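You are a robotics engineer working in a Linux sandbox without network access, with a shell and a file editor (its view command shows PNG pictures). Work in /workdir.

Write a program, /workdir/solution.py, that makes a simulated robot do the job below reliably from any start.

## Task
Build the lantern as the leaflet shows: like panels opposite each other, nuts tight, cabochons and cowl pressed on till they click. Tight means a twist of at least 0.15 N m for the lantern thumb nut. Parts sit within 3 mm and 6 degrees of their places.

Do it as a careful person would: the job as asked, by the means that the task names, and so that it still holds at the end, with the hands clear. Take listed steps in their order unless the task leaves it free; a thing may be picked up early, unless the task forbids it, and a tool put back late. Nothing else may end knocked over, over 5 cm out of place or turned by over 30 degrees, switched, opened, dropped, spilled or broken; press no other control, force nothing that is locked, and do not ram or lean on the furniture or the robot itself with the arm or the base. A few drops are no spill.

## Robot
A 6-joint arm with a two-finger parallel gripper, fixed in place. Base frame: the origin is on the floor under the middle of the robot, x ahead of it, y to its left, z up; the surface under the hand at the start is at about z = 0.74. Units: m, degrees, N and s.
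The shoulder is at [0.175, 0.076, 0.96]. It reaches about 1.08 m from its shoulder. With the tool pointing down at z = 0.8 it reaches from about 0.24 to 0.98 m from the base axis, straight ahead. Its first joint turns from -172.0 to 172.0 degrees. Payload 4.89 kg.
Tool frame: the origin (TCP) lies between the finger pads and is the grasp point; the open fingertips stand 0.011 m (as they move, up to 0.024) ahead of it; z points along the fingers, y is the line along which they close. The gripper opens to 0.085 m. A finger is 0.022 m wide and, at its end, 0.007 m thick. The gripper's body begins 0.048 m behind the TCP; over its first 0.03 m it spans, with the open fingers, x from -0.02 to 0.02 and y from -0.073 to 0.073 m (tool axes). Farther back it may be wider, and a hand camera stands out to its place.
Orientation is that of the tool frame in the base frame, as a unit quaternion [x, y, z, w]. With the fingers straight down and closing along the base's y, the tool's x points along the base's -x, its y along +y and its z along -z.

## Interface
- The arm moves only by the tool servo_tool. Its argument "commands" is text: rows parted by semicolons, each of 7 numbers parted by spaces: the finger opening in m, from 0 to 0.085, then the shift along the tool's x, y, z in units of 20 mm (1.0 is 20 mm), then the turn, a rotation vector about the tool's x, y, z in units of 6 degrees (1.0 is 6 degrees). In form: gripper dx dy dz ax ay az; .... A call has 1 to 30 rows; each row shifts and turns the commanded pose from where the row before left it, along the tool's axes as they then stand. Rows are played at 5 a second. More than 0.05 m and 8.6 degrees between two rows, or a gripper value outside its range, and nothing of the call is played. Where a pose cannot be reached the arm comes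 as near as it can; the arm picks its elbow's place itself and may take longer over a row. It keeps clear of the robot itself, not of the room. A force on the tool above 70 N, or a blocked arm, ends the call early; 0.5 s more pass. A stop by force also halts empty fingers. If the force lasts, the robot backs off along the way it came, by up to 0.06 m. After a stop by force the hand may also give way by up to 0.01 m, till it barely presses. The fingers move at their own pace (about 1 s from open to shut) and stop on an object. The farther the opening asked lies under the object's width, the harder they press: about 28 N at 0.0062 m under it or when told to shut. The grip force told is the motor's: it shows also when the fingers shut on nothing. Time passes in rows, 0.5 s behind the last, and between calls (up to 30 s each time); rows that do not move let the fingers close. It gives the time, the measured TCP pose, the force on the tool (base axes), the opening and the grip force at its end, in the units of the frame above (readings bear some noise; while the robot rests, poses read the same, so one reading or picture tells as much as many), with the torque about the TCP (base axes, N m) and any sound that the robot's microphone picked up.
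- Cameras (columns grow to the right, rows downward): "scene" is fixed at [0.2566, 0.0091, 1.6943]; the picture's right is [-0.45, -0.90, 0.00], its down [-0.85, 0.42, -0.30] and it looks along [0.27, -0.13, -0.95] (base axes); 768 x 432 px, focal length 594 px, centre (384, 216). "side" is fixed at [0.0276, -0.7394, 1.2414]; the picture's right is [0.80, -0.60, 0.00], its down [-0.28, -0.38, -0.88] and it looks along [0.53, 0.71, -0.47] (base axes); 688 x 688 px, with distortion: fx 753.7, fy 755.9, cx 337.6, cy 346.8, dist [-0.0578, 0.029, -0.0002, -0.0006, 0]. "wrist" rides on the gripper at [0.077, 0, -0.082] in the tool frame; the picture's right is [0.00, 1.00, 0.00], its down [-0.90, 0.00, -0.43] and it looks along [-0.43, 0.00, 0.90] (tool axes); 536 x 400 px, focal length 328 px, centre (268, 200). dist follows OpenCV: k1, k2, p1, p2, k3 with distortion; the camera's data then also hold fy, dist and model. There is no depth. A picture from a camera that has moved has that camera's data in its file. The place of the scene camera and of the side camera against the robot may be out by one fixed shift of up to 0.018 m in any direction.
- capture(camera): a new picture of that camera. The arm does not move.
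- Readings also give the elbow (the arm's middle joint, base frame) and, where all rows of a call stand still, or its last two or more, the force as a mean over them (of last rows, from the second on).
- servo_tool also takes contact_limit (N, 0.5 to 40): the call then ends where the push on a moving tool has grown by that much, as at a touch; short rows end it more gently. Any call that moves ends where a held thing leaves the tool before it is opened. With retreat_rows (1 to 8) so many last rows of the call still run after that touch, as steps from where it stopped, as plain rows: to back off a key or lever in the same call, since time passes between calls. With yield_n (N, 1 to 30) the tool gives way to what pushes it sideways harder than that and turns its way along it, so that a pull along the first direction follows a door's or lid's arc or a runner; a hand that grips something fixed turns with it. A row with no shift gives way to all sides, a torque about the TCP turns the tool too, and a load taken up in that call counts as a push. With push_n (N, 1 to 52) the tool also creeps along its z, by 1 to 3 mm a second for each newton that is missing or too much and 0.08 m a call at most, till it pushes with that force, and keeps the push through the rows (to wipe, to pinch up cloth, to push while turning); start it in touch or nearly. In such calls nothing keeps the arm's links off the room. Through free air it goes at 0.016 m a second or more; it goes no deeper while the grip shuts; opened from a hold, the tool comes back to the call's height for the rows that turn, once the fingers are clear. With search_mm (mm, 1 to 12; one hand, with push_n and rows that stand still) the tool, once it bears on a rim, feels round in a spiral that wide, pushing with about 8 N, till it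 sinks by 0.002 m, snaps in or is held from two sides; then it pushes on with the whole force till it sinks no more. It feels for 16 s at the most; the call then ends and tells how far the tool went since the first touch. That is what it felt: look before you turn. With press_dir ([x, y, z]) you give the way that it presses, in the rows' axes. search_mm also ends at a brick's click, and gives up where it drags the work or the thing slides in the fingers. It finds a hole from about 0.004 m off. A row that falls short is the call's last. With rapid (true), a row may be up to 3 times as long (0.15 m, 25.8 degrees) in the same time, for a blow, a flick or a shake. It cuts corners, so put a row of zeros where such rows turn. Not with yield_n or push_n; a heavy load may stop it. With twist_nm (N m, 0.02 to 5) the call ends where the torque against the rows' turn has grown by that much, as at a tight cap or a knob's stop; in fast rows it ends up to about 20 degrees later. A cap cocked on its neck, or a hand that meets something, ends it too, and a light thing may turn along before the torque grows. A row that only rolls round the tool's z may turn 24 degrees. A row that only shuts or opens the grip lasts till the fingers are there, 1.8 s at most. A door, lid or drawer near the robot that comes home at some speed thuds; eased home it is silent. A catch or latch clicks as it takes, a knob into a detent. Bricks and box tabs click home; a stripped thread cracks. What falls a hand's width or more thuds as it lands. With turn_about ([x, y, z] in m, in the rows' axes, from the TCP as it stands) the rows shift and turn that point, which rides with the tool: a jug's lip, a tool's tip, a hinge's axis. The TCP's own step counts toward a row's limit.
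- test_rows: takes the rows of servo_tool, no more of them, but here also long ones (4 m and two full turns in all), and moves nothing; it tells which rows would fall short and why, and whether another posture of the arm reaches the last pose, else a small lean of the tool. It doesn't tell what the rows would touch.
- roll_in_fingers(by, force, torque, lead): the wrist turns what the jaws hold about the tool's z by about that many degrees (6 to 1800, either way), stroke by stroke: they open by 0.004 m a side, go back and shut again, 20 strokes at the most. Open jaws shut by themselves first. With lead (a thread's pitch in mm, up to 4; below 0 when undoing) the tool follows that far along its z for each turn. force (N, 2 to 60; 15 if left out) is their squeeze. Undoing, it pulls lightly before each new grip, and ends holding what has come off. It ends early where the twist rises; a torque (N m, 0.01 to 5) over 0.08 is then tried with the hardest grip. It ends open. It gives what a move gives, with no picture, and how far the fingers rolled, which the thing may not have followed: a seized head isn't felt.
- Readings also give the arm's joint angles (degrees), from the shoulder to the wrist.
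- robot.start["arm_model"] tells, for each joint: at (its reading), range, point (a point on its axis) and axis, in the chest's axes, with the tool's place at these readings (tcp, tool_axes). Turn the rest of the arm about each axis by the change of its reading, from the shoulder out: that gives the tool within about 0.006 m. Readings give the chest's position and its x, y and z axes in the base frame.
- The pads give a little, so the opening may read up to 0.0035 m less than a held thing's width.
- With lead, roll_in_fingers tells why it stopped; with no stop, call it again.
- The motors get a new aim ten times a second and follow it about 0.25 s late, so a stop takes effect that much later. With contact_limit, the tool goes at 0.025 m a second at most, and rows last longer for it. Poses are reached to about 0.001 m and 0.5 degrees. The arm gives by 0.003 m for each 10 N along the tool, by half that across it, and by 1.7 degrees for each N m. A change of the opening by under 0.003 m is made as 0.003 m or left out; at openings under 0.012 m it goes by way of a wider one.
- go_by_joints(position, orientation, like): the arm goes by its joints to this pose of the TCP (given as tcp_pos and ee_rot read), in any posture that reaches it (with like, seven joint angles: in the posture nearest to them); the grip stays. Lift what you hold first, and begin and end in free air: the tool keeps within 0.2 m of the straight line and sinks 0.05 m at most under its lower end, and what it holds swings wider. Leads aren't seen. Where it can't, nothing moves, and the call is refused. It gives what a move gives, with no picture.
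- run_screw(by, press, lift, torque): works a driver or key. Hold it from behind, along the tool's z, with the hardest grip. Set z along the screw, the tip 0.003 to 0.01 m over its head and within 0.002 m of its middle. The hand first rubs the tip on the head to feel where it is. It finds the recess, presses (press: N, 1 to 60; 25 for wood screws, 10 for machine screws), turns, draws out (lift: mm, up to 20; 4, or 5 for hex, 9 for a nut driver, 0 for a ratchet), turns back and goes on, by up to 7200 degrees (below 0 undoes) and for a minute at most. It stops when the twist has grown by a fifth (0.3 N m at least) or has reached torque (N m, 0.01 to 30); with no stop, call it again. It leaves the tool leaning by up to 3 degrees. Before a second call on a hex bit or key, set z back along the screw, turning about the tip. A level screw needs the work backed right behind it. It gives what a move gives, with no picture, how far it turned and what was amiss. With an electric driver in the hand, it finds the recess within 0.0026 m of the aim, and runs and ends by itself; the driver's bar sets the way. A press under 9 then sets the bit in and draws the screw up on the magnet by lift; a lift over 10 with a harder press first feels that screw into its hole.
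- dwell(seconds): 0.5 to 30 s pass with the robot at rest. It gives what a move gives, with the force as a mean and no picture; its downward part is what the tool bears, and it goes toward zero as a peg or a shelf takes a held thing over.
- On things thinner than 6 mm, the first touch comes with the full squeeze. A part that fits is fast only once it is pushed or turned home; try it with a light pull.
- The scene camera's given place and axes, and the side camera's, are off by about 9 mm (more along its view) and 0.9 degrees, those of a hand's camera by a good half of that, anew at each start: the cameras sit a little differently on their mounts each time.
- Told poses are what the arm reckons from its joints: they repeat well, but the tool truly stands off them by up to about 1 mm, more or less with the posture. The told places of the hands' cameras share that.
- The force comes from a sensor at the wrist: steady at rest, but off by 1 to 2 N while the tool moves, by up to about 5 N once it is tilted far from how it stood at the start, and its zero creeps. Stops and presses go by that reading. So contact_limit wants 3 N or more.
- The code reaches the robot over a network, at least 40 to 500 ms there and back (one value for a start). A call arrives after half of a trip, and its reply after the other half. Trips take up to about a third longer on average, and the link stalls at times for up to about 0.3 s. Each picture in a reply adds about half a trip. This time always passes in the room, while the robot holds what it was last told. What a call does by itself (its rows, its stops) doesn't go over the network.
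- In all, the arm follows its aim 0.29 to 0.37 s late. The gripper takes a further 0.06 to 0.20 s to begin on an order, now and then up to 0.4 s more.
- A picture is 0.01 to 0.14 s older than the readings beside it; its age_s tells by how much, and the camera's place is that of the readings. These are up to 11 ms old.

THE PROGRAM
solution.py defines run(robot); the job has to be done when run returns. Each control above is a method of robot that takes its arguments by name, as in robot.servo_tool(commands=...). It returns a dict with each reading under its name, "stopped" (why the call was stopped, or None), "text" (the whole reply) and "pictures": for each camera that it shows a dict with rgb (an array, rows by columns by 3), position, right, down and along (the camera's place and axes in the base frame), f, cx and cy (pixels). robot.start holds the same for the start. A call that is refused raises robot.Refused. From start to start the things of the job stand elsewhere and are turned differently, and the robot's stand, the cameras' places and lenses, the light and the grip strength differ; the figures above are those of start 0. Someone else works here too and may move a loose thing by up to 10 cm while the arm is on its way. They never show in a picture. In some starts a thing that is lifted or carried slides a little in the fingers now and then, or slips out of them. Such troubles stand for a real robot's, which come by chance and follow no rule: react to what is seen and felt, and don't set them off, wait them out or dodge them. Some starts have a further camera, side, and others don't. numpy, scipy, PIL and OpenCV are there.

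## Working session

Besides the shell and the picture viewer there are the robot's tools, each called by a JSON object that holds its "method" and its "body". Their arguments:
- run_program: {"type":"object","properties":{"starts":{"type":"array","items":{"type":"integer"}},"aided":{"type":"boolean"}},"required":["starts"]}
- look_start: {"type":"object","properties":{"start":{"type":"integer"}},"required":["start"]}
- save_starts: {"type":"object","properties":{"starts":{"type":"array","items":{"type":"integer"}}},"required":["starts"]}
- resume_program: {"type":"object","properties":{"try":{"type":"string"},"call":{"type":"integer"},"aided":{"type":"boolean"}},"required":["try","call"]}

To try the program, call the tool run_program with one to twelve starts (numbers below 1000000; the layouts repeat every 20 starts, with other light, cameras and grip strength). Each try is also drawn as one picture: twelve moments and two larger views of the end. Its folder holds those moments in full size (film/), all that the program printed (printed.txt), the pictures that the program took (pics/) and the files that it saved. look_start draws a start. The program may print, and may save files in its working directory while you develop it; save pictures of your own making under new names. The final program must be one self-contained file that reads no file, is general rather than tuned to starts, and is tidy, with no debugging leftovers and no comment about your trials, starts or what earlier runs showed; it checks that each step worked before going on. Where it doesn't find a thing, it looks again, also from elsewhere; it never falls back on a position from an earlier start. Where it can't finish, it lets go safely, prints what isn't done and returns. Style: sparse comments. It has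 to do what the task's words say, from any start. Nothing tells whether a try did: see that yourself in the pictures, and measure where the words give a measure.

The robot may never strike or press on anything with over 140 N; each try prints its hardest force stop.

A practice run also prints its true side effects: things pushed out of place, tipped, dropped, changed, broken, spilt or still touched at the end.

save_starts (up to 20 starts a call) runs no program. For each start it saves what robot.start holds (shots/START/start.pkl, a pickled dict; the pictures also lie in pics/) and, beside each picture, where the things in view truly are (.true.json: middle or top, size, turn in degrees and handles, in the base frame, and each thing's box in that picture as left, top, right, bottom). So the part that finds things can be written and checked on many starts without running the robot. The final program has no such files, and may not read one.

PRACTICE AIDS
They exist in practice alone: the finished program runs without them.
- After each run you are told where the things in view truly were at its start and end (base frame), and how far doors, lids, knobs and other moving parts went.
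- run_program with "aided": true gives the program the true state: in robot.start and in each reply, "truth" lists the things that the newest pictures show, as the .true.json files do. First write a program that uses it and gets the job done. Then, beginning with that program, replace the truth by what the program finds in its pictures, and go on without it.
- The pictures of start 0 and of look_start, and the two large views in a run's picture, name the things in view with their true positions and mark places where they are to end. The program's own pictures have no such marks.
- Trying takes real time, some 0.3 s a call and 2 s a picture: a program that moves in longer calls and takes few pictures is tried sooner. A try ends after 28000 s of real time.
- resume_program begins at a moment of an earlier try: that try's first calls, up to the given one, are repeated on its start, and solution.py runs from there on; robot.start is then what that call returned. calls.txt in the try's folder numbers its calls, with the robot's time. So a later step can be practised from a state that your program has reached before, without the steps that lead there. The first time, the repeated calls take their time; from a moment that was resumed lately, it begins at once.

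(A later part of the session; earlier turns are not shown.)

{"method": "run_program", "body": {"starts": [0,1,2,3,4,5,6,7]}}

```text
start 0: the program ran to its end; ended at 1282 s after 773 calls; force stops 0; side effects: none; picture: runs/033_start0/film.png
truly, at the start (base frame, m): lantern base middle [0.491, -0.146, 0.796], turned -90.0 degrees; grooved post middle [0.556, 0.196, 0.788], turned -90.0 degrees; grooved post middle [0.556, 0.142, 0.788], turned -90.0 degrees; grooved post middle [0.556, 0.088, 0.788], turned -90.0 degrees; grooved post middle [0.556, 0.034, 0.788], turned -90.0 degrees; brass lantern panel middle [0.406, 0.172, 0.785], turned -90.0 degrees; brass lantern panel middle [0.476, 0.058, 0.785], turned -90.0 degrees; copper lantern panel middle [0.406, 0.058, 0.785], turned -90.0 degrees; copper lantern panel middle [0.476, 0.172, 0.785], turned -90.0 degrees; candle cup middle [0.492, -0.438, 0.754], turned -90.0 degrees; tea light middle [0.554, -0.412, 0.762], turned 173.0 degrees; lantern roof middle [0.538, -0.312, 0.765], turned -90.0 degrees; lantern thumb nut middle [0.5, -0.03, 0.747], turned 95.0 degrees; resin cabochon middle [0.392, -0.307, 0.762], turned 124.0 degrees; lantern thumb nut middle [0.428, -0.318, 0.761], turned -90.0 degrees; resin cabochon middle [0.362, -0.362, 0.762], turned -90.0 degrees
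truly, at the end (base frame, m): lantern base middle [0.491, -0.146, 0.796], turned -90.0 degrees; grooved post middle [0.536, -0.19, 0.794], turned -90.0 degrees; grooved post middle [0.446, -0.191, 0.794], turned -90.0 degrees; grooved post middle [0.446, -0.1, 0.794], turned -90.0 degrees; grooved post middle [0.536, -0.1, 0.794], turned -91.0 degrees; brass lantern panel middle [0.438, 0.118, 0.759], turned -68.0 degrees; brass lantern panel middle [0.536, -0.145, 0.795], turned -89.0 degrees; copper lantern panel middle [0.49, -0.1, 0.795], turned -180.0 degrees; copper lantern panel middle [0.385, -0.063, 0.741], turned -50.0 degrees; candle cup middle [0.492, -0.145, 0.776], turned -90.0 degrees; tea light middle [0.491, -0.145, 0.786], turned -126.0 degrees; lantern roof middle [0.538, -0.312, 0.765], turned -90.0 degrees; lantern thumb nut middle [0.5, -0.03, 0.747], turned 95.0 degrees; resin cabochon middle [0.392, -0.307, 0.762], turned 124.0 degrees; lantern thumb nut middle [0.428, -0.318, 0.761], turned -90.0 degrees; resin cabochon middle [0.362, -0.362, 0.762], turned -90.0 degrees
Setback: the tea light is not where it was
Setback: dropped on purpose
Setback: the panel is not where it was
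Setback: dropped on purpose
Setback: the panel is not where it was
Setback: the panel did not come between the fingers
Setback: the panel did not come between the fingers
Setback: the panel did not come between the fingers
Setback: there is no room to slide the panel
Setback: there is no room to slide the panel
Setback: there is no room to slide the panel
Stopped: the panel could not be fitted
left 2 drops 2

start 1: the program ran to its end; ended at 970 s after 459 calls; force stops 0; side effects: none; picture: runs/033_start1/film.png
truly, at the start (base frame, m): lantern base middle [0.586, -0.227, 0.796], turned 65.0 degrees; grooved post middle [0.659, 0.095, 0.788], turned -95.0 degrees; grooved post middle [0.655, 0.041, 0.788], turned -95.0 degrees; grooved post middle [0.65, -0.013, 0.788], turned -95.0 degrees; grooved post middle [0.645, -0.067, 0.788], turned -95.0 degrees; brass lantern panel middle [0.508, 0.084, 0.785], turned -95.0 degrees; brass lantern panel middle [0.568, -0.036, 0.785], turned -95.0 degrees; copper lantern panel middle [0.498, -0.029, 0.785], turned -95.0 degrees; copper lantern panel middle [0.578, 0.078, 0.785], turned -95.0 degrees; candle cup middle [0.598, -0.534, 0.754], turned -88.0 degrees; tea light middle [0.676, -0.531, 0.762], turned -88.0 degrees; lantern roof middle [0.64, -0.406, 0.765], turned -88.0 degrees; lantern thumb nut middle [0.528, -0.362, 0.761], turned -88.0 degrees; resin cabochon middle [0.499, -0.457, 0.762], turned -176.0 degrees; lantern thumb nut middle [0.53, -0.416, 0.761], turned -88.0 degrees; resin cabochon middle [0.471, -0.403, 0.762], turned -29.0 degrees
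truly, at the end (base frame, m): lantern base middle [0.586, -0.227, 0.796], turned 65.0 degrees; grooved post middle [0.646, -0.205, 0.794], turned -114.0 degrees; grooved post middle [0.607, -0.287, 0.794], turned -114.0 degrees; grooved post middle [0.526, -0.249, 0.794], turned -115.0 degrees; grooved post middle [0.564, -0.167, 0.794], turned -118.0 degrees; brass lantern panel middle [0.532, 0.054, 0.759], turned -93.0 degrees; brass lantern panel middle [0.605, -0.187, 0.795], turned -25.0 degrees; copper lantern panel middle [0.545, -0.208, 0.795], turned -115.0 degrees; copper lantern panel middle [0.617, 0.111, 0.759], turned -5.0 degrees; candle cup middle [0.586, -0.227, 0.776], turned -83.0 degrees; tea light middle [0.587, -0.227, 0.786], turned -83.0 degrees; lantern roof middle [0.461, -0.418, 0.765], turned -12.0 degrees; lantern thumb nut middle [0.506, -0.325, 0.751], turned 2.0 degrees; resin cabochon middle [0.451, -0.487, 0.762], turned -133.0 degrees; lantern thumb nut middle [0.422, -0.491, 0.751], turned -49.0 degrees; resin cabochon middle [0.395, -0.42, 0.748], turned 159.0 degrees
Setback: dropped on purpose
Setback: the panel is not where it was
Setback: dropped on purpose
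Setback: the panel is not where it was
Setback: stopped in row 9: the force on the tool changed by as much as was asked; the commanded pose now lies on the row's line, as far along as the tool got
Setback: the panel did not come between the fingers
Setback: the panel did not come between the fingers
Setback: stopped in row 10: the force on the tool changed by as much as was asked; the commanded pose now lies on the row's line, as far along as the tool got
Setback: stopped in row 10: the force on the tool changed by as much as was asked; the commanded pose now lies on the row's line, as far along as the tool got
Setback: stopped in row 10: the force on the tool changed by as much as was asked; the commanded pose now lies on the row's line, as far along as the tool got
Stopped: the panel could not be fitted
left 2 drops 2

start 2: the program ran to its end; ended at 643 s after 306 calls; force stops 0; side effects: none; picture: runs/033_start2/film.png
truly, at the start (base frame, m): lantern base middle [0.548, -0.101, 0.796], turned 177.0 degrees; grooved post middle [0.606, 0.196, 0.788], turned -90.0 degrees; grooved post middle [0.606, 0.142, 0.788], turned -90.0 degrees; grooved post middle [0.606, 0.088, 0.788], turned -90.0 degrees; grooved post middle [0.606, 0.034, 0.788], turned -90.0 degrees; brass lantern panel middle [0.456, 0.172, 0.785], turned -90.0 degrees; brass lantern panel middle [0.526, 0.058, 0.785], turned -90.0 degrees; copper lantern panel middle [0.456, 0.058, 0.785], turned -90.0 degrees; copper lantern panel middle [0.526, 0.172, 0.785], turned -90.0 degrees; candle cup middle [0.542, -0.438, 0.754], turned -90.0 degrees; tea light middle [0.612, -0.464, 0.762], turned -25.0 degrees; lantern roof middle [0.588, -0.312, 0.765], turned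 -90.0 degrees; lantern thumb nut middle [0.473, -0.206, 0.747], turned 40.0 degrees; resin cabochon middle [0.412, -0.315, 0.762], turned -90.0 degrees; lantern thumb nut middle [0.478, -0.318, 0.761], turned -90.0 degrees; resin cabochon middle [0.412, -0.362, 0.762], turned -90.0 degrees
truly, at the end (base frame, m): lantern base middle [0.548, -0.101, 0.796], turned 177.0 degrees; grooved post middle [0.595, -0.058, 0.794], turned -93.0 degrees; grooved post middle [0.591, -0.148, 0.794], turned -93.0 degrees; grooved post middle [0.501, -0.144, 0.794], turned -93.0 degrees; grooved post middle [0.505, -0.054, 0.794], turned -93.0 degrees; brass lantern panel middle [0.546, -0.146, 0.795], turned -2.0 degrees; brass lantern panel middle [0.551, -0.057, 0.795], turned -3.0 degrees; copper lantern panel middle [0.504, -0.099, 0.795], turned -93.0 degrees; copper lantern panel middle [0.594, -0.103, 0.795], turned -93.0 degrees; candle cup middle [0.548, -0.101, 0.776], turned -93.0 degrees; tea light middle [0.549, -0.101, 0.786], turned -28.0 degrees; lantern roof middle [0.588, -0.312, 0.765], turned -90.0 degrees; lantern thumb nut middle [0.473, -0.206, 0.747], turned 40.0 degrees; resin cabochon middle [0.412, -0.315, 0.762], turned -90.0 degrees; lantern thumb nut middle [0.478, -0.318, 0.761], turned -90.0 degrees; resin cabochon middle [0.412, -0.362, 0.762], turned -90.0 degrees
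Setback: dropped on purpose
Setback: dropped on purpose
Setback: dropped on purpose
left 0 drops 3

start 3: the program ran to its end; ended at 510 s after 269 calls; force stops 0; side effects: none; picture: runs/033_start3/film.png
truly, at the start (base frame, m): lantern base middle [0.624, -0.242, 0.796], turned 88.0 degrees; grooved post middle [0.714, 0.08, 0.788], turned -95.0 degrees; grooved post middle [0.709, 0.026, 0.788], turned -95.0 degrees; grooved post middle [0.704, -0.028, 0.788], turned -95.0 degrees; grooved post middle [0.699, -0.082, 0.788], turned -95.0 degrees; brass lantern panel middle [0.562, 0.07, 0.785], turned -95.0 degrees; brass lantern panel middle [0.622, -0.05, 0.785], turned -95.0 degrees; copper lantern panel middle [0.552, -0.044, 0.785], turned -95.0 degrees; copper lantern panel middle [0.632, 0.063, 0.785], turned -95.0 degrees; candle cup middle [0.638, -0.554, 0.754], turned -91.0 degrees; tea light middle [0.716, -0.555, 0.762], turned -91.0 degrees; lantern roof middle [0.686, -0.429, 0.765], turned -91.0 degrees; lantern thumb nut middle [0.587, -0.368, 0.761], turned 33.0 degrees; resin cabochon middle [0.505, -0.461, 0.762], turned -9.0 degrees; lantern thumb nut middle [0.6, -0.443, 0.761], turned -178.0 degrees; resin cabochon middle [0.558, -0.447, 0.762], turned -126.0 degrees
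truly, at the end (base frame, m): lantern base middle [0.624, -0.242, 0.796], turned 88.0 degrees; grooved post middle [0.671, -0.199, 0.794], turned -92.0 degrees; grooved post middle [0.668, -0.289, 0.794], turned -91.0 degrees; grooved post middle [0.579, -0.286, 0.794], turned -92.0 degrees; grooved post middle [0.581, -0.196, 0.794], turned -91.0 degrees; brass lantern panel middle [0.624, -0.287, 0.795], turned 178.0 degrees; brass lantern panel middle [0.627, -0.197, 0.795], turned 178.0 degrees; copper lantern panel middle [0.58, -0.241, 0.795], turned -92.0 degrees; copper lantern panel middle [0.669, -0.243, 0.795], turned -92.0 degrees; candle cup middle [0.624, -0.242, 0.776], turned -93.0 degrees; tea light middle [0.625, -0.243, 0.786], turned -93.0 degrees; lantern roof middle [0.686, -0.429, 0.765], turned -91.0 degrees; lantern thumb nut middle [0.587, -0.368, 0.761], turned 33.0 degrees; resin cabochon middle [0.505, -0.461, 0.762], turned -9.0 degrees; lantern thumb nut middle [0.6, -0.443, 0.761], turned -178.0 degrees; resin cabochon middle [0.558, -0.447, 0.762], turned -126.0 degrees
Setback: dropped on purpose
Setback: dropped on purpose
left 0 drops 2

start 4: the program ran to its end; ended at 1033 s after 1019 calls; force stops 0; side effects: none; picture: runs/033_start4/film.png
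truly, at the start (base frame, m): lantern base middle [0.463, -0.089, 0.796], turned 25.0 degrees; grooved post middle [0.577, 0.237, 0.788], turned -91.0 degrees; grooved post middle [0.576, 0.183, 0.788], turned -91.0 degrees; grooved post middle [0.575, 0.129, 0.788], turned -91.0 degrees; grooved post middle [0.574, 0.075, 0.788], turned -91.0 degrees; brass lantern panel middle [0.427, 0.216, 0.785], turned -91.0 degrees; brass lantern panel middle [0.495, 0.1, 0.785], turned -91.0 degrees; copper lantern panel middle [0.425, 0.102, 0.785], turned -91.0 degrees; copper lantern panel middle [0.497, 0.214, 0.785], turned -91.0 degrees; candle cup middle [0.492, -0.388, 0.754], turned -90.0 degrees; tea light middle [0.571, -0.361, 0.762], turned 151.0 degrees; lantern roof middle [0.538, -0.262, 0.765], turned -90.0 degrees; lantern thumb nut middle [0.428, -0.214, 0.761], turned -90.0 degrees; resin cabochon middle [0.362, -0.265, 0.762], turned -90.0 degrees; lantern thumb nut middle [0.428, -0.268, 0.761], turned -90.0 degrees; resin cabochon middle [0.362, -0.312, 0.762], turned -90.0 degrees
truly, at the end (base frame, m): lantern base middle [0.451, -0.082, 0.796], turned 19.0 degrees; grooved post middle [0.508, -0.11, 0.794], turned -71.0 degrees; grooved post middle [0.423, -0.139, 0.794], turned -73.0 degrees; grooved post middle [0.393, -0.054, 0.794], turned -74.0 degrees; grooved post middle [0.478, -0.025, 0.794], turned -69.0 degrees; brass lantern panel middle [0.408, -0.097, 0.795], turned -70.0 degrees; brass lantern panel middle [0.493, -0.067, 0.795], turned -71.0 degrees; copper lantern panel middle [0.427, 0.002, 0.757], turned 136.0 degrees; copper lantern panel middle [0.435, -0.04, 0.797], turned -161.0 degrees; candle cup middle [0.451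, -0.082, 0.776], turned -100.0 degrees; tea light middle [0.451, -0.082, 0.786], turned 141.0 degrees; lantern roof middle [0.538, -0.262, 0.765], turned -90.0 degrees; lantern thumb nut middle [0.428, -0.214, 0.761], turned -90.0 degrees; resin cabochon middle [0.362, -0.265, 0.762], turned -90.0 degrees; lantern thumb nut middle [0.428, -0.268, 0.761], turned -90.0 degrees; resin cabochon middle [0.362, -0.312, 0.762], turned -90.0 degrees
Setback: dropped on purpose
Setback: dropped on purpose
Setback: there is no room to slide the panel
Setback: there is no room to slide the panel
Setback: there is no room to slide the panel
Setback: there is no room to slide the panel
Setback: there is no room to slide the panel
Setback: there is no room to slide the panel
Setback: there is no room to slide the panel
Setback: there is no room to slide the panel
Setback: there is no room to slide the panel
Stopped: the panel could not be fitted
left 1 drops 2

start 5: the program ran to its end; ended at 1021 s after 409 calls; force stops 0; side effects: none; picture: runs/033_start5/film.png
truly, at the start (base frame, m): lantern base middle [0.525, -0.104, 0.796], turned -74.0 degrees; grooved post middle [0.606, 0.196, 0.788], turned -90.0 degrees; grooved post middle [0.606, 0.142, 0.788], turned -90.0 degrees; grooved post middle [0.606, 0.088, 0.788], turned -90.0 degrees; grooved post middle [0.606, 0.034, 0.788], turned -90.0 degrees; brass lantern panel middle [0.456, 0.172, 0.785], turned -90.0 degrees; brass lantern panel middle [0.526, 0.058, 0.785], turned -90.0 degrees; copper lantern panel middle [0.456, 0.058, 0.785], turned -90.0 degrees; copper lantern panel middle [0.526, 0.172, 0.785], turned -90.0 degrees; candle cup middle [0.542, -0.438, 0.754], turned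 -90.0 degrees; tea light middle [0.62, -0.438, 0.762], turned -90.0 degrees; lantern roof middle [0.588, -0.312, 0.765], turned -90.0 degrees; lantern thumb nut middle [0.478, -0.264, 0.761], turned -90.0 degrees; resin cabochon middle [0.412, -0.315, 0.762], turned -90.0 degrees; lantern thumb nut middle [0.497, -0.362, 0.761], turned 1.0 degrees; resin cabochon middle [0.412, -0.362, 0.762], turned -90.0 degrees
truly, at the end (base frame, m): lantern base middle [0.521, -0.101, 0.796], turned -69.0 degrees; grooved post middle [0.579, -0.126, 0.794], turned -69.0 degrees; grooved post middle [0.495, -0.159, 0.794], turned -69.0 degrees; grooved post middle [0.463, -0.075, 0.794], turned -66.0 degrees; grooved post middle [0.547, -0.043, 0.794], turned -71.0 degrees; brass lantern panel middle [0.471, -0.062, 0.794], turned 52.0 degrees; brass lantern panel middle [0.563, -0.084, 0.795], turned -68.0 degrees; copper lantern panel middle [0.527, 0.004, 0.759], turned -163.0 degrees; copper lantern panel middle [0.59, 0.208, 0.759], turned -177.0 degrees; candle cup middle [0.521, -0.101, 0.776], turned -96.0 degrees; tea light middle [0.521, -0.101, 0.786], turned -96.0 degrees; lantern roof middle [0.588, -0.312, 0.765], turned -90.0 degrees; lantern thumb nut middle [0.478, -0.264, 0.761], turned -90.0 degrees; resin cabochon middle [0.412, -0.315, 0.762], turned -90.0 degrees; lantern thumb nut middle [0.497, -0.362, 0.761], turned 1.0 degrees; resin cabochon middle [0.412, -0.362, 0.762], turned -90.0 degrees
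Setback: dropped on purpose
Setback: the panel did not go in
Setback: the panel did not go in
Setback: the panel did not go in
Setback: the panel did not go in
Setback: the panel is not where it was
Setback: the panel is not where it was
Stopped: the panel could not be fitted
left 3 drops 1

start 6: the program ran to its end; ended at 1140 s after 695 calls; force stops 0; side effects: none; picture: runs/033_start6/film.png
truly, at the start (base frame, m): lantern base middle [0.657, -0.122, 0.796], turned 119.0 degrees; grooved post middle [0.689, 0.183, 0.788], turned -94.0 degrees; grooved post middle [0.686, 0.129, 0.788], turned -94.0 degrees; grooved post middle [0.682, 0.075, 0.788], turned -94.0 degrees; grooved post middle [0.679, 0.021, 0.788], turned -94.0 degrees; brass lantern panel middle [0.538, 0.168, 0.785], turned -94.0 degrees; brass lantern panel middle [0.601, 0.05, 0.785], turned -94.0 degrees; copper lantern panel middle [0.531, 0.054, 0.785], turned -94.0 degrees; copper lantern panel middle [0.608, 0.164, 0.785], turned -94.0 degrees; candle cup middle [0.642, -0.438, 0.754], turned -90.0 degrees; tea light middle [0.72, -0.438, 0.762], turned -90.0 degrees; lantern roof middle [0.688, -0.312, 0.765], turned -90.0 degrees; lantern thumb nut middle [0.578, -0.264, 0.761], turned -90.0 degrees; resin cabochon middle [0.512, -0.315, 0.762], turned -90.0 degrees; lantern thumb nut middle [0.52, -0.466, 0.761], turned 175.0 degrees; resin cabochon middle [0.512, -0.362, 0.762], turned -90.0 degrees
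truly, at the end (base frame, m): lantern base middle [0.656, -0.121, 0.796], turned 119.0 degrees; grooved post middle [0.717, -0.138, 0.794], turned -61.0 degrees; grooved post middle [0.639, -0.182, 0.794], turned -61.0 degrees; grooved post middle [0.595, -0.104, 0.794], turned -61.0 degrees; grooved post middle [0.674, -0.06, 0.794], turned -63.0 degrees; brass lantern panel middle [0.617, -0.143, 0.795], turned -60.0 degrees; brass lantern panel middle [0.696, -0.099, 0.795], turned -61.0 degrees; copper lantern panel middle [0.56, -0.201, 0.748], turned 91.0 degrees; copper lantern panel middle [0.634, -0.081, 0.795], turned -150.0 degrees; candle cup middle [0.656, -0.121, 0.776], turned -91.0 degrees; tea light middle [0.657, -0.121, 0.786], turned -91.0 degrees; lantern roof middle [0.665, -0.326, 0.765], turned -95.0 degrees; lantern thumb nut middle [0.578, -0.264, 0.761], turned -90.0 degrees; resin cabochon middle [0.512, -0.317, 0.762], turned -87.0 degrees; lantern thumb nut middle [0.52, -0.466, 0.761], turned 175.0 degrees; resin cabochon middle [0.512, -0.362, 0.762], turned -90.0 degrees
Setback: dropped on purpose
Setback: dropped on purpose
Setback: the panel is not where it was
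Setback: stopped in row 10: the force on the tool changed by as much as was asked; the commanded pose now lies on the row's line, as far along as the tool got
Setback: stopped in row 10: the force on the tool changed by as much as was asked; the commanded pose now lies on the row's line, as far along as the tool got
Setback: stopped in row 10: the force on the tool changed by as much as was asked; the commanded pose now lies on the row's line, as far along as the tool got
Setback: stopped in row 10: the force on the tool changed by as much as was asked; the commanded pose now lies on the row's line, as far along as the tool got
Setback: stopped in row 10: the force on the tool changed by as much as was asked; the commanded pose now lies on the row's line, as far along as the tool got
Setback: stopped in row 11: the force on the tool changed by as much as was asked; the commanded pose now lies on the row's line, as far along as the tool got
Setback: stopped in row 10: the force on the tool changed by as much as was asked; the commanded pose now lies on the row's line, as far along as the tool got
Stopped: the panel could not be fitted
left 1 drops 2

start 7: the program ran to its end; ended at 404 s after 2455 calls; force stops 0; side effects: none; picture: runs/033_start7/film.png
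truly, at the start (base frame, m): lantern base middle [0.667, -0.206, 0.796], turned -176.0 degrees; grooved post middle [0.737, 0.087, 0.788], turned -99.0 degrees; grooved post middle [0.728, 0.033, 0.788], turned -99.0 degrees; grooved post middle [0.719, -0.02, 0.788], turned -99.0 degrees; grooved post middle [0.71, -0.073, 0.788], turned -99.0 degrees; brass lantern panel middle [0.585, 0.087, 0.785], turned -99.0 degrees; brass lantern panel middle [0.635, -0.037, 0.785], turned -99.0 degrees; copper lantern panel middle [0.566, -0.025, 0.785], turned -99.0 degrees; copper lantern panel middle [0.654, 0.076, 0.785], turned -99.0 degrees; candle cup middle [0.692, -0.538, 0.754], turned -90.0 degrees; tea light middle [0.774, -0.569, 0.762], turned -35.0 degrees; lantern roof middle [0.738, -0.392, 0.765], turned 109.0 degrees; lantern thumb nut middle [0.628, -0.364, 0.761], turned -90.0 degrees; resin cabochon middle [0.562, -0.415, 0.762], turned -90.0 degrees; lantern thumb nut middle [0.633, -0.406, 0.761], turned 46.0 degrees; resin cabochon middle [0.562, -0.462, 0.762], turned -90.0 degrees
truly, at the end (base frame, m): lantern base middle [0.667, -0.206, 0.796], turned -176.0 degrees; grooved post middle [0.737, 0.087, 0.788], turned -99.0 degrees; grooved post middle [0.728, 0.033, 0.788], turned -99.0 degrees; grooved post middle [0.719, -0.02, 0.788], turned -99.0 degrees; grooved post middle [0.71, -0.073, 0.788], turned -99.0 degrees; brass lantern panel middle [0.585, 0.087, 0.785], turned -99.0 degrees; brass lantern panel middle [0.635, -0.037, 0.785], turned -99.0 degrees; copper lantern panel middle [0.566, -0.025, 0.785], turned -99.0 degrees; copper lantern panel middle [0.654, 0.076, 0.785], turned -99.0 degrees; candle cup middle [0.667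, -0.206, 0.776], turned -86.0 degrees; tea light middle [0.774, -0.569, 0.762], turned -35.0 degrees; lantern roof middle [0.738, -0.392, 0.765], turned 109.0 degrees; lantern thumb nut middle [0.628, -0.364, 0.761], turned -90.0 degrees; resin cabochon middle [0.562, -0.415, 0.762], turned -90.0 degrees; lantern thumb nut middle [0.633, -0.406, 0.761], turned 46.0 degrees; resin cabochon middle [0.562, -0.462, 0.762], turned -90.0 degrees
Setback: there is no room to take the tea light
Setback: there is no room to take the tea light
Setback: there is no room to take the tea light
Setback: there is no room to take the tea light
Setback: there is no room to take the tea light
Setback: there is no room to take the tea light
Setback: there is no room to take the tea light
Setback: there is no room to take the tea light
Setback: there is no room to take the tea light
Stopped: the tea light could not be fitted
left 9 drops 0
```

```bash
cd /workdir/w; grep -v "^look\|turning" ../runs/033_start7/log.txt | head -60 | cut -c1-200; grep -c turning ../runs/033_start7/log.txt; echo; grep -v "^look" ../runs/033_start0/log.txt | sed -n 1,45p | cut -c1-200
```

```text
mount [  1.52  -3.11 -11.16  -0.09  -0.49   0.34] [ 666.73 -205.23  754.22] 4.17
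  found post [718.61 -18.93 744.11] 0 0.76 True
  found post [718.32 -19.13 744.19] 0 0.75 False
  found post [727.87  34.38 743.99] 0 0.75 True
  found post [710.16 -71.97 744.17] 0 0.74 True
  found post [736.69  87.64 744.04] 0 0.73 True
  found panel [567.7  -24.44 744.25] 2 0.86 True
  found panel [636.73 -35.75 744.27] 2 0.8 True
  found panel [654.93  76.91 744.29] 2 0.78 True
  found panel [585.26  88.26 744.18] 1 0.71 True
  found cup [ 690.05 -535.24  744.28] 0 0.74 True
  found light [ 774.34 -567.91  754.23] 0 0.79 True
== cup 36.0
  confirm cup [ 691.55 -536.66  744.19] [ 1.5  -1.43 -0.09] 0.0 0.1 0.72
  confirm cup [ 691.67 -536.74  744.14] [ 0.12 -0.08 -0.05] 0.0 0.1 0.66
  at grasp [-0.37 -0.26 -0.  ] [ 0.34 -0.  ] 56
  held [-0.37  0.   33.86] 44.1 24.5
  hold 0.61 -0.5 0.62
  lantern [ 666.71 -205.23  754.22] 4.19 [-0.03  0.  ] 0.02 0.7
  over [ 0.66  0.36 15.52] [4.19 0.  ]
  lowered 0.0 [-0.47 -0.42] [-0.8  1.   4.6] 
  lantern [ 666.72 -205.04  754.22] 4.19 [0.02 0.19] 0.0 0.74
  in place -0.5 0.71 0.71
== light 97.3
  close look [ 774.57 -567.78  761.87] 0.0 [0. 0. 1.] 0.91
SETBACK there is no room to take the tea light 106.4 [ 747.8 -542.   891. ] 85.1
  close look [ 774.57 -567.99  761.71] 0.0 [0. 0. 1.] 0.91
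SETBACK there is no room to take the tea light 140.2 [ 747.4 -558.   891.5] 85.1
  close look [ 774.34 -567.93  761.77] 0.0 [0. 0. 1.] 0.92
SETBACK there is no room to take the tea light 174.4 [ 748.1 -541.   891.7] 85.1
  close look [ 774.47 -567.9   761.83] 0.0 [0. 0. 1.] 0.91
SETBACK there is no room to take the tea light 208.4 [ 746.5 -557.9  891.8] 85.1
  close look [ 774.48 -567.93  761.84] 0.0 [0. 0. 1.] 0.91
SETBACK there is no room to take the tea light 242.1 [ 748.  -541.4  892.1] 85.1
  close look [ 774.41 -567.9   761.79] 0.0 [0. 0. 1.] 0.91
SETBACK there is no room to take the tea light 276.0 [ 746.3 -558.1  891.4] 85.1
  close look [ 774.37 -567.96  762.09] 0.0 [0. 0. 1.] 0.91
SETBACK there is no room to take the tea light 309.9 [ 747.8 -541.5  891.8] 85.1
  close look [ 774.38 -568.06  761.97] 0.0 [0. 0. 1.] 0.91
SETBACK there is no room to take the tea light 343.7 [ 746.7 -558.2  891.3] 85.1
  close look [ 774.48 -567.9   761.91] 0.0 [0. 0. 1.] 0.91
SETBACK there is no room to take the tea light 377.5 [ 747.9 -541.8  891.6] 85.1
2340

mount [-1.76 -3.19 -5.38 -0.15 -0.35 -0.01] [ 490.34 -145.18  753.72] 0.0
  found post [554.93  34.38 743.36] 0 0.7 True
  found post [554.72 142.4  743.62] 0 0.68 True
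  found post [554.97 195.77 743.69] 0 0.66 True
  found post [554.34  87.87 743.73] 0 0.66 True
  found panel [406.11  58.01 743.81] 1 0.81 True
  found panel [476.66  58.2  743.33] 2 0.81 True
  found panel [476.35 171.92 743.72] 2 0.77 True
  found panel [406.85 172.03 743.8 ] 2 0.75 True
  found cup [ 491.13 -437.4   743.64] 0 0.74 True
  found light [ 553.35 -411.43  753.54] 0 0.92 True
== cup 41.2
  confirm cup [ 490.6  -437.6   743.56] [-0.53 -0.2  -0.07] 0.0 0.0 0.66
  confirm cup [ 490.72 -437.51  743.64] [0.12 0.09 0.08] 0.0 0.0 0.62
  at grasp [-0.42 -0.59  0.  ] [-0.11 -0.11] 56
  held [-0.38  0.   33.86] 44.0 27.6
  hold 0.58 -0.5 0.61
  lantern [ 490.46 -144.99  753.72] 0.08 [0.12 0.2 ] 0.07 0.67
  over [-0.18 -0.21 15.62] [0.08 0.  ]
  lowered -0.1 [-0.69 -0.01] [-0.3  0.3  0.9] stopped in row 14: the force on the tool changed b
  lantern [ 490.29 -145.12  753.72] -0.08 [-0.17 -0.13] -0.16 0.7
  in place -0.5 0.69 0.68
== light 110.5
  confirm light [ 553.24 -411.36  753.46] [-0.11  0.07 -0.08] 0.0 0.0 0.82
  confirm light [ 553.27 -411.39  753.4 ] [ 0.03 -0.02 -0.06] 0.0 0.0 -0.03
SETBACK the tea light is not where it was 119.6 [ 553.5 -411.3  801.7] 50.0
  found light [ 524.94 -400.25  753.41] 0 0.93 True
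  confirm light [ 524.47 -400.27  753.35] [-0.46 -0.02 -0.07] 0.0 0.0 0.82
  confirm light [ 524.64 -400.21  753.19] [ 0.17  0.05 -0.15] 0.0 0.0 0.69
  at grasp [-0.44 -0.09  0.02] [-59.9   0. ] 50
  held [-0.17  0.   32.51] 37.6 27.7
  hold 0.6 -1.0 0.63
  lantern [ 490.3  -145.18  753.72] 0.04 [ 0.01 -0.06] 0.13 0.67
  over [ 0.17  0.28 13.68] [0.04 0.  ]
  lowered -0.2 [-0.21  0.34] [-0.4  0.7  1. ] stopped in row 12: the force on the tool changed b
  lantern [ 490.55 -145.18  753.72] -0.03 [0.25 0.  ] -0.08 0.69
  in place -0.5 0.83 0.83
== post 176.7
  confirm post [555.28  34.35 743.28] [ 0.34 -0.03 -0.08] 0.0 1.4 0.66
  confirm post [555.37  34.45 743.07] [ 0.1   0.1  -0.21] 0.0 0.4 0.66
  at grasp [ 0.33 -0.05 -0.62] [ 0.46 -0.11] 28
  held [ 0.36  0.   79.83] 16.0 27.5
  hold 0.62 -0.5 0.62
  lantern [ 490.45 -144.91  753.72] -0.08 [-0.1   0.27] -0.04 0.77
  over [  0.43  -0.13 108.76] [-0.08  0.  ]
```

```bash
cd /workdir/w && for s in 0 1 4; do echo "=== $s"; grep -v "^look\|lantern \|at grasp\|  over\|  held" ../runs/033_start$s/log.txt | sed -n '/DROP/,$p' | cut -c1-230 | head -70; done
```

```text
=== 0
DROP [425.7  14.2 964. ] 399.6 0.0
SETBACK dropped on purpose 399.6 [425.7  14.2 964. ] 0.0
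  found panel [482.73 172.44 743.71] 1 0.61 False
  found panel [404.1   57.52 743.69] 0 0.59 False
  found panel [403.01  87.9  743.7 ] 0 0.34 False
  found panel [ 399.96 -269.16  740.01] 65 0.53 True
  confirm panel [406.97  57.61 743.54] [ 0.87 -0.4  -0.27] 3.1 0.0 0.54
  lowered -0.3 [-0.5  0.2] [-0.7  1.4  0. ] stopped in row 7: the force on the tool changed by
  in place -1.0 0.48 0.42
== panel 480.3
  confirm panel [480.08 172.22 743.72] [3.73 0.3  0.  ] 1.1 0.2 0.15
SETBACK the panel is not where it was 486.9 [531.2 152.5 890.2] 17.7
  found panel [476.82 172.52 743.72] 5 0.73 True
  close look [480.48 172.43 785.18] 5.3 [-0.    0.09  1.  ] 0.67
  confirm panel [476.69 172.31 743.63] [ 0.04 -0.12 -0.23] 5.3 0.2 0.67
DROP [485.9 -90.3 964.2] 539.0 0.0
SETBACK dropped on purpose 539.0 [485.9 -90.3 964.2] 0.0
  found panel [ 480.04 -335.3   743.79] 4 0.36 True
  found panel [396.66 -57.95 747.75] 83 0.84 True
  close look [429.39 -32.76 752.7 ] 82.4 [0.13 0.98 0.13] 0.84
  front (np.float64(244.0), np.float64(-0.0))
  plan table 739.72 False 36 [429.39 -32.76 752.7 ] [429.39 -32.76  37.66] [ 264.5 -508.     0. ] [246. 127.  46.  29.  15.   3.   0.   0.   0.   0.   0.   0.   0.   0.   0.   0.   0.   0.   0.   0.   0.   0.   0.   0.   0.   0.  
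   0.   0.   0.   0.   0.   0.   0.   0.   0.   0.   0.   0.   0.   0.   0.   0.   0.   0.   0.   0.   0.   0.   0.   0.]
  slide 7 9 -15.0
  pushed 6 {} [-47.3  -32.08 -10.51] [-1.   1.9  2.6]  
  close look [391.7  -59.94 799.28] 89.08 [-0.93  0.36  0.02] 0.31
SETBACK the panel is not where it was 680.2 [377.4 -72.8 890.1] 85.2
  found panel [383.82 -64.58 746.15] 83 0.84 True
  close look [418.22 -41.87 751.96] 83.51 [-0.13 -0.98  0.11] 0.85
  scoop [454.68 -20.44 773.79] 11 -49.7 24 39.07
  scooped None 0.0 [-2.3 -0.2  0.3] [-0.03  0.26  0.12]
SETBACK the panel did not come between the fingers 793.1 [457.7 -29.6 847.4] 24.0
  found panel [376.8  -69.87 746.67] 84 0.84 True
  close look [411.06 -46.84 751.49] 83.48 [0.12 0.99 0.11] 0.86
  scoop [447.14 -24.83 773.35] 11 -49.3 24 38.98
  scooped None 0.0 [-2.2  0.2  1. ] [ 0.9  -0.13 -0.38]
SETBACK the panel did not come between the fingers 892.4 [450.6 -34.3 847.5] 24.0
  found panel [ 478.54 -276.45  743.72] 0 0.37 True
  found panel [370.61 -75.06 746.22] 83 0.85 True
  close look [404.51 -51.23 751.25] 83.52 [0.12 0.99 0.11] 0.86
  scoop [440.13 -28.46 773.1 ] 11 -48.45 24 38.98
  scooped None 0.0 [-2.2  0.2  0.4] [ 0.27 -0.04 -0.07]
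SETBACK the panel did not come between the fingers 993.7 [443.  -37.7 847. ] 24.0
  found panel [432.03 -31.77 741.58] 90 0.83 True
  close look [397.79 -54.95 741.46] 89.85 [ 0.02 -1.    0.  ] 0.85
  front (np.float64(244.0), np.float64(-0.0))
  plan table 739.72 True 36 [397.79 -54.95 741.46] [ 397.79  -54.95 -145.93] [ 264.5 -540.  -180. ] [18.  1.  0.  0.  0.  0.  0.  0.  0.  0.  0.  0.  0.  0.  0.  0.  0.  0.  0.  0.  0.  0.  0.  0.  0.  0.  0.  0.  0.  0.  0.  0.  
  0.  0.  0.  0.  0.  0.  0.  0.  0.  0.  0.  0.  0.  0.  0.]
  slide 3 64 15.0
  pushed 6 {} [-15.39  -8.25  -0.6 ] [-0.1  1.1  5.6]  
  close look [383.42 -62.05 741.49] 89.91 [ 0. -1.  0.] 0.85
  front (np.float64(244.0), np.float64(-0.0))
  plan table 739.72 True 36 [383.42 -62.05 741.49] [ 383.42  -62.05 -139.6 ] [ 264.5 -540.  -180. ] [0. 0. 0. 0. 0. 0. 0. 0. 0. 0. 0. 0. 0. 0. 0. 0. 0. 0. 0. 0. 0. 0. 0. 0. 0. 0. 0. 0. 0. 0. 0. 0. 0. 0. 0. 0. 0. 0. 0. 0. 0. 0. 0. 
  slide 1 62 15.0
SETBACK there is no room to slide the panel 1123.0 [379.  -54.6 891. ] 85.2
  close look [383.47 -62.21 741.68] 89.62 [-0.    1.    0.01] 0.85
  front (np.float64(244.0), np.float64(-0.0))
  plan table 739.72 True 36 [383.47 -62.21 741.68] [383.47 -62.21 220.41] [ 264.5 -540.   180. ] [0. 0. 0. 0. 0. 0. 0. 0. 0. 0. 0. 0. 0. 0. 0. 0. 0. 0. 0. 0. 0. 0. 0. 0. 0. 0. 0. 0. 0. 0. 0. 0. 0. 0. 0. 0. 0. 0. 0. 0. 0. 0. 0. 0. 
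  slide 1 62 15.0
SETBACK there is no room to slide the panel 1179.0 [379.6 -69.8 890.9] 85.2
  close look [383.35 -62.17 741.7 ] 89.8 [ 0.01 -1.    0.  ] 0.86
  front (np.float64(244.0), np.float64(-0.0))
  plan table 739.72 True 36 [383.35 -62.17 741.7 ] [ 383.35  -62.17 -139.54] [ 264.5 -524.  -180. ] [0. 0. 0. 0. 0. 0. 0. 0. 0. 0. 0. 0. 0. 0. 0. 0. 0. 0. 0. 0. 0. 0. 0. 0. 0. 0. 0. 0. 0. 0. 0. 0. 0. 0. 0. 0. 0. 0. 0. 0. 0. 0. 0. 
  slide 1 60 15.0
SETBACK there is no room to slide the panel 1235.2 [381.4 -53.5 891.2] 85.2
=== 1
DROP [528.4 -32.2 964.7] 307.2 0.0
SETBACK dropped on purpose 307.2 [528.4 -32.2 964.7] 0.0
  found panel [580.4   78.02 744.45] 4 0.81 False
  found panel [498.57 -29.54 744.36] 2 0.62 False
  found panel [502.06   4.11 744.31] 2 0.33 False
  confirm panel [499.78 -29.71 744.39] [ 0.88 -0.01  0.02] 2.9 -5.1 0.69
  lowered 0.1 [ 0.36 -0.32] [-1.1  0.7  4.9] 
  in place 0.5 0.74 0.73
== panel 355.8
  confirm panel [581.99  78.02 744.31] [ 3.59  0.23 -0.05] 0.7 -5.7 0.13
SETBACK the panel is not where it was 360.2 [525.6 102.7 891.6] 16.8
  found panel [578.87  77.7  744.61] 5 0.82 True
  found panel [576.78  50.08 759.53] 90 0.79 False
  close look [582.79  77.22 786.21] 5.02 [-0.    0.09  1.  ] 0.77
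  confirm panel [578.74  77.98 744.8 ] [-0.42  0.57 -0.07] 5.3 -5.2 0.7
DROP [ 619.9 -204.1  964.6] 411.4 0.0
SETBACK dropped on purpose 411.4 [ 619.9 -204.1  964.6] 0.0
  found panel [ 582.96 -429.8   744.39] 2 0.56 True
  found panel [ 616.49 -150.85  748.5 ] 82 0.82 True
  close look [ 593.71 -423.24  769.82] 45.45 [0.14 0.7  0.7 ] 0.21
SETBACK the panel is not where it was 457.0 [ 581.9 -420.8  891.5] 85.1
  found panel [ 660.26 -464.07  755.48] 90 0.5 True
  close look [ 649.88 -127.95  754.1 ] 81.26 [0.15 0.98 0.15] 0.83
  plan tray 758.37 False 11 [657.38 -91.37 762.17] [ 649.88 -127.95  216.2 ] [615.32 112.74 264.91] [120. 120. 120. 104.  53.   0.   0.   0.   0.   0.   0.   0.   0.   0.   0.   0.   0.   0.   0.   0.   0.   0.   0.   0.   0.   0.
  slide 9 9 -15.0
  pushed 6 {} [-1.68 63.76 -2.  ] [-1.4 -2.8  6.4]  
  close look [659.12 -72.9  759.83] 89.68 [-0.02  1.    0.01] 0.84
  plan tray 758.37 True 11 [659.12 -72.9  759.83] [ 659.12  -72.9  -130.44] [615.32 112.74 -95.09] [0. 0. 0. 0. 0. 0. 0. 0. 0. 0. 0. 0. 0. 0. 0. 0. 0. 0. 0. 0. 0. 0. 0. 0. 0.]
  slide 25 25 -15.0
  pushed 6 {} [-43.56 184.45  -0.3 ] [ 2.1 -0.5  6.6]  
  close look [ 658.34 -422.61  755.89] 89.47 [-0.01  1.    0.01] 0.62
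  plan tray 754.37 True 13 [ 658.34 -422.61  755.89] [ 658.34 -422.61  -87.79] [ 452.06 -421.07    2.02] [0. 0. 0. 0. 0. 0. 0. 0. 0. 0. 0. 0. 0. 0. 0. 0. 0. 0. 0. 0. 0. 0. 0. 0. 0. 0. 0. 0.]
  slide 28 28 -45.0
  pushed 6 {} [-206.66    1.07   -3.7 ] [-0.6  0.6  7.3]  
  close look [ 433.28 -429.27  755.99] 90.0 [-0.  1.  0.] 0.77
  plan tray 754.37 False 13 [ 445.88 -432.46  756.  ] [ 433.28 -429.27   75.82] [ 452.06 -421.07    2.02] [88. 24.  0.  0.  0.  0.  0.  0.  0.  0.  0.  0.]
  slide 6 6 15.0
SETBACK stopped in row 9: the force on the tool changed by as much as was asked; the commanded pose now lies on the row's line, as far along as the tool got 685.0 [ 445.9 -433.4  801.3] 16.0
  close look [ 434.56 -431.56  755.92] 88.94 [0.02 1.   0.02] 0.55
  scoop [ 391.9  -420.39  773.8 ] 11 76.76 24 43.95
  scooped stopped in row 9: the force on the tool changed by as much as was asked; the commanded pose now lies on the row's line, as far along as the tool got 24.0 [1.9 1.7 0. ] [-27.46   6.46 -40.39]
SETBACK the panel did not come between the fingers 730.7 [ 361.1 -411.9  807.4] 24.0
  found panel [ 477.52 -442.01  746.32] 87 0.66 True
  close look [ 437.85 -432.56  755.49] 87.82 [0.01 1.   0.04] 0.73
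  scoop [ 398.48 -423.21  772.91] 11 77.54 27 42.82
  scooped stopped in row 8: the force on the tool changed by as much as was asked; the commanded pose now lies on the row's line, as far along as the tool got 27.2 [2.1 1.6 0.6] [-28.43   5.64 -37.82]
SETBACK the panel did not come between the fingers 804.9 [ 366.3 -416.4  807.9] 27.2
  found panel [ 481.4  -441.19  755.82] 90 0.66 True
  close look [ 438.93 -431.41  746.88] 75.55 [0.01 0.97 0.25] 0.65
  plan tray 754.37 False 11 [ 444.52 -404.88  739.89] [ 438.93 -431.41   78.18] [ 454.88 -501.02    2.02] [56.  0.  0.  0.  0.  0.  0.  0.  0.  0.  0.  0.]
  slide 5 5 15.0
SETBACK stopped in row 10: the force on the tool changed by as much as was asked; the commanded pose now lies on the row's line, as far along as the tool got 881.7 [ 444.2 -405.9  801.2] 16.0
  close look [ 440.48 -433.5   748.2 ] 89.75 [-0.22  0.97  0.  ] 0.62
  plan tray 754.37 False 11 [ 445.71 -408.71  742.36] [ 440.48 -433.5   -11.84] [ 454.88 -501.02    2.02] [40.  0.  0.  0.  0.  0.  0.  0.  0.  0.]
  slide 5 5 -0.0
SETBACK stopped in row 10: the force on the tool changed by as much as was asked; the commanded pose now lies on the row's line, as far along as the tool got 922.5 [ 445.6 -409.   801.3] 16.0
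  close look [ 439.32 -430.29  756.21] 89.64 [0.   1.   0.01] 0.7
  plan tray 754.37 False 11 [ 452.04 -432.99  756.24] [ 439.32 -430.29   78.03] [ 454.88 -501.02    2.02] [40.  0.  0.  0.  0.  0.  0.  0.  0.  0.  0.  0.]
  slide 5 5 15.0
SETBACK stopped in row 10: the force on the tool changed by as much as was asked; the commanded pose now lies on the row's line, as far along as the tool got 965.1 [ 451.7 -432.5  801.2] 16.0
=== 4
DROP [428.  215.6 839.1] 332.6 1.2
SETBACK dropped on purpose 332.6 [428.  215.6 839.1] 1.2
  lowered 13.6 [ 0.22 -0.32] [0.1 0.3 1.3] stopped in row 29: the force on the tool changed b
  pushed 8 {'search_mm': 3} [-5.48  0.58 -0.4 ] [4.6 0.4 4.5]  
  lowered 13.2 [0. 0.] [3.4 1.8 0.2] stopped in row 2: the force on the tool changed by
  pushed 8 {'search_mm': 3} [ 1.3  1.3 -0.5] [-0.3  0.   0.4]  stopped in row 8: it sank and bears again, or is held from t
  lowered 12.7 [0. 0.] [0.1 0.2 0.8] stopped in row 3: the force on the tool changed by
  pushed 8 {'search_mm': 3} [-2.8  3.2 -0.3] [-11.7   4.4  10.9]  
  MISSED [ 2.9 -0.9  0.3] [ 0.3  1.  -0.6]
  in place -0.5 0.68 0.68
== panel 426.1
  confirm panel [425.93 101.45 743.9 ] [ 0.58 -0.46  0.12] 2.6 -1.2 0.64
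DROP [437.5 -25.9 964. ] 451.8 0.0
SETBACK dropped on purpose 451.8 [437.5 -25.9 964. ] 0.0
  found panel [397.66 -29.94 756.31] 88 0.82 True
  confirm panel [497.8  214.2  743.59] [-0.16 -0.05 -0.23] 2.2 -1.4 0.64
  lowered 10.8 [ 0.66 -0.43] [-0.1  0.9  1.3] stopped in row 30: the force on the tool changed b
  pushed 8 {'search_mm': 3} [-2.54 -0.23 -0.3 ] [-0.6  1.2  1. ]  stopped in row 8: it sank and bears again, or is held from t
  lowered 10.6 [0.4 0.2] [0.3 1.2 1.1] stopped in row 3: the force on the tool changed by
  pushed 8 {'search_mm': 3} [ 0.4  1.2 -0.3] [0.2 1.8 0.2]  stopped in row 8: it sank and bears again, or is held from t
  lowered 10.2 [0.1 0.2] [-0.1  1.   0.4] stopped in row 3: the force on the tool changed by
  pushed 8 {'search_mm': 3} [ 0.2  2.9 -0.7] [-9.2 -5.1  7.3]  
  MISSED [ 2.7  1.1 -0.6] [ 0.9  0.9 -0.3]
  in place 17.0 0.19 0.12
  in place 1.5 0.72 0.67
== panel 599.0
  close look [425.71   1.94 757.93] 88.09 [-0.01 -1.    0.03] 0.83
  front (np.float64(244.0), np.float64(-0.0))
  plan table 739.94 True 36 [425.71   1.94 757.93] [425.71   1.94  45.85] [264.5 340.    0. ] [491. 395. 338. 266. 192. 152. 107.  36.   2.   0.   0.   2.  11.  24.  24.   8.   2.   0.   0.   0.   0.   0.   0.   0.   0.   0.   0. 
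   0.   0.   0.   0.   0.   0.   0.   0.   0.   0.   0.   0.   0.]
  slide 0 52 []
SETBACK there is no room to slide the panel 642.9 [ 405.2 -245.8 1037.8] 85.2
  close look [425.8    2.07 757.93] 88.18 [-0.01 -1.    0.03] 0.82
  front (np.float64(244.0), np.float64(-0.0))
  plan table 739.94 True 36 [425.8    2.07 757.93] [425.8    2.07  45.96] [264.5 340.    0. ] [491. 397. 338. 267. 191. 151. 107.  36.   2.   0.   0.   2.  11.  24.  24.   8.   2.   0.   0.   0.   0.   0.   0.   0.   0.   0.   0. 
   0.   0.   0.   0.   0.   0.   0.   0.   0.   0.   0.   0.   0.]
  slide 0 52 []
SETBACK there is no room to slide the panel 670.8 [421.9  -6.4 890.9] 85.2
  close look [425.88   2.16 757.84] 88.09 [-0.01 -1.    0.03] 0.83
  front (np.float64(244.0), np.float64(-0.0))
  plan table 739.94 True 36 [425.88   2.16 757.84] [425.88   2.16  45.97] [264.5 340.    0. ] [491. 397. 338. 267. 191. 151. 107.  36.   2.   0.   0.   2.  11.  24.  24.   8.   2.   0.   0.   0.   0.   0.   0.   0.   0.   0.   0. 
   0.   0.   0.   0.   0.   0.   0.   0.   0.   0.   0.   0.   0.]
  slide 0 52 []
SETBACK there is no room to slide the panel 715.9 [423.2  10.9 891. ] 85.2
  close look [425.77   2.18 758.12] 88.09 [0.01 1.   0.03] 0.83
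  front (np.float64(244.0), np.float64(-0.0))
  plan table 739.94 True 36 [425.77   2.18 758.12] [425.77   2.18 225.96] [264.5 340.  180. ] [491. 397. 338. 267. 191. 151. 107.  36.   2.   0.   0.   2.  11.  24.  24.   8.   2.   0.   0.   0.   0.   0.   0.   0.   0.   0.   0. 
   0.   0.   0.   0.   0.   0.   0.   0.   0.   0.   0.   0.   0.]
  slide 0 52 []
SETBACK there is no room to slide the panel 761.3 [422.   -5.7 890.7] 85.2
  close look [425.66   2.21 757.88] 88.03 [0.01 1.   0.03] 0.82
  front (np.float64(244.0), np.float64(-0.0))
  plan table 739.94 True 36 [425.66   2.21 757.88] [425.66   2.21 226.  ] [264.5 340.  180. ] [490. 397. 338. 267. 191. 151. 107.  36.   2.   0.   0.   2.  11.  24.  24.   8.   2.   0.   0.   0.   0.   0.   0.   0.   0.   0.   0. 
   0.   0.   0.   0.   0.   0.   0.   0.   0.   0.   0.   0.   0.]
  slide 0 52 []
SETBACK there is no room to slide the panel 807.0 [423.2  10.7 891.4] 85.2
  close look [425.77   1.89 757.87] 88.15 [-0.01 -1.    0.03] 0.82
  front (np.float64(244.0), np.float64(-0.0))
  plan table 739.94 True 36 [425.77   1.89 757.87] [425.77   1.89  45.87] [264.5 340.    0. ] [491. 397. 338. 266. 191. 152. 107.  36.   2.   0.   0.   2.  11.  24.  24.   8.   2.   0.   0.   0.   0.   0.   0.   0.   0.   0.   0. 
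   0.   0.   0.   0.   0.   0.   0.   0.   0.   0.   0.   0.   0.]
  slide 0 52 []
SETBACK there is no room to slide the panel 852.1 [421.4  -5.6 891.2] 85.2
  close look [425.81   2.   757.87] 88.13 [0.01 1.   0.03] 0.83
  front (np.float64(244.0), np.float64(-0.0))
  plan table 739.94 True 36 [425.81   2.   757.87] [425.81   2.   225.85] [264.5 340.  180. ] [491. 395. 338. 266. 192. 152. 107.  36.   2.   0.   0.   2.  11.  24.  24.   8.   2.   0.   0.   0.   0.   0.   0.   0.   0.   0.   0. 
   0.   0.   0.   0.   0.   0.   0.   0.   0.   0.   0.   0.   0.]
  slide 0 52 []
SETBACK there is no room to slide the panel 897.6 [423.6  10.5 891.3] 85.2
  close look [425.84   2.07 757.89] 87.79 [0.01 1.   0.04] 0.82
  front (np.float64(244.0), np.float64(-0.0))
```

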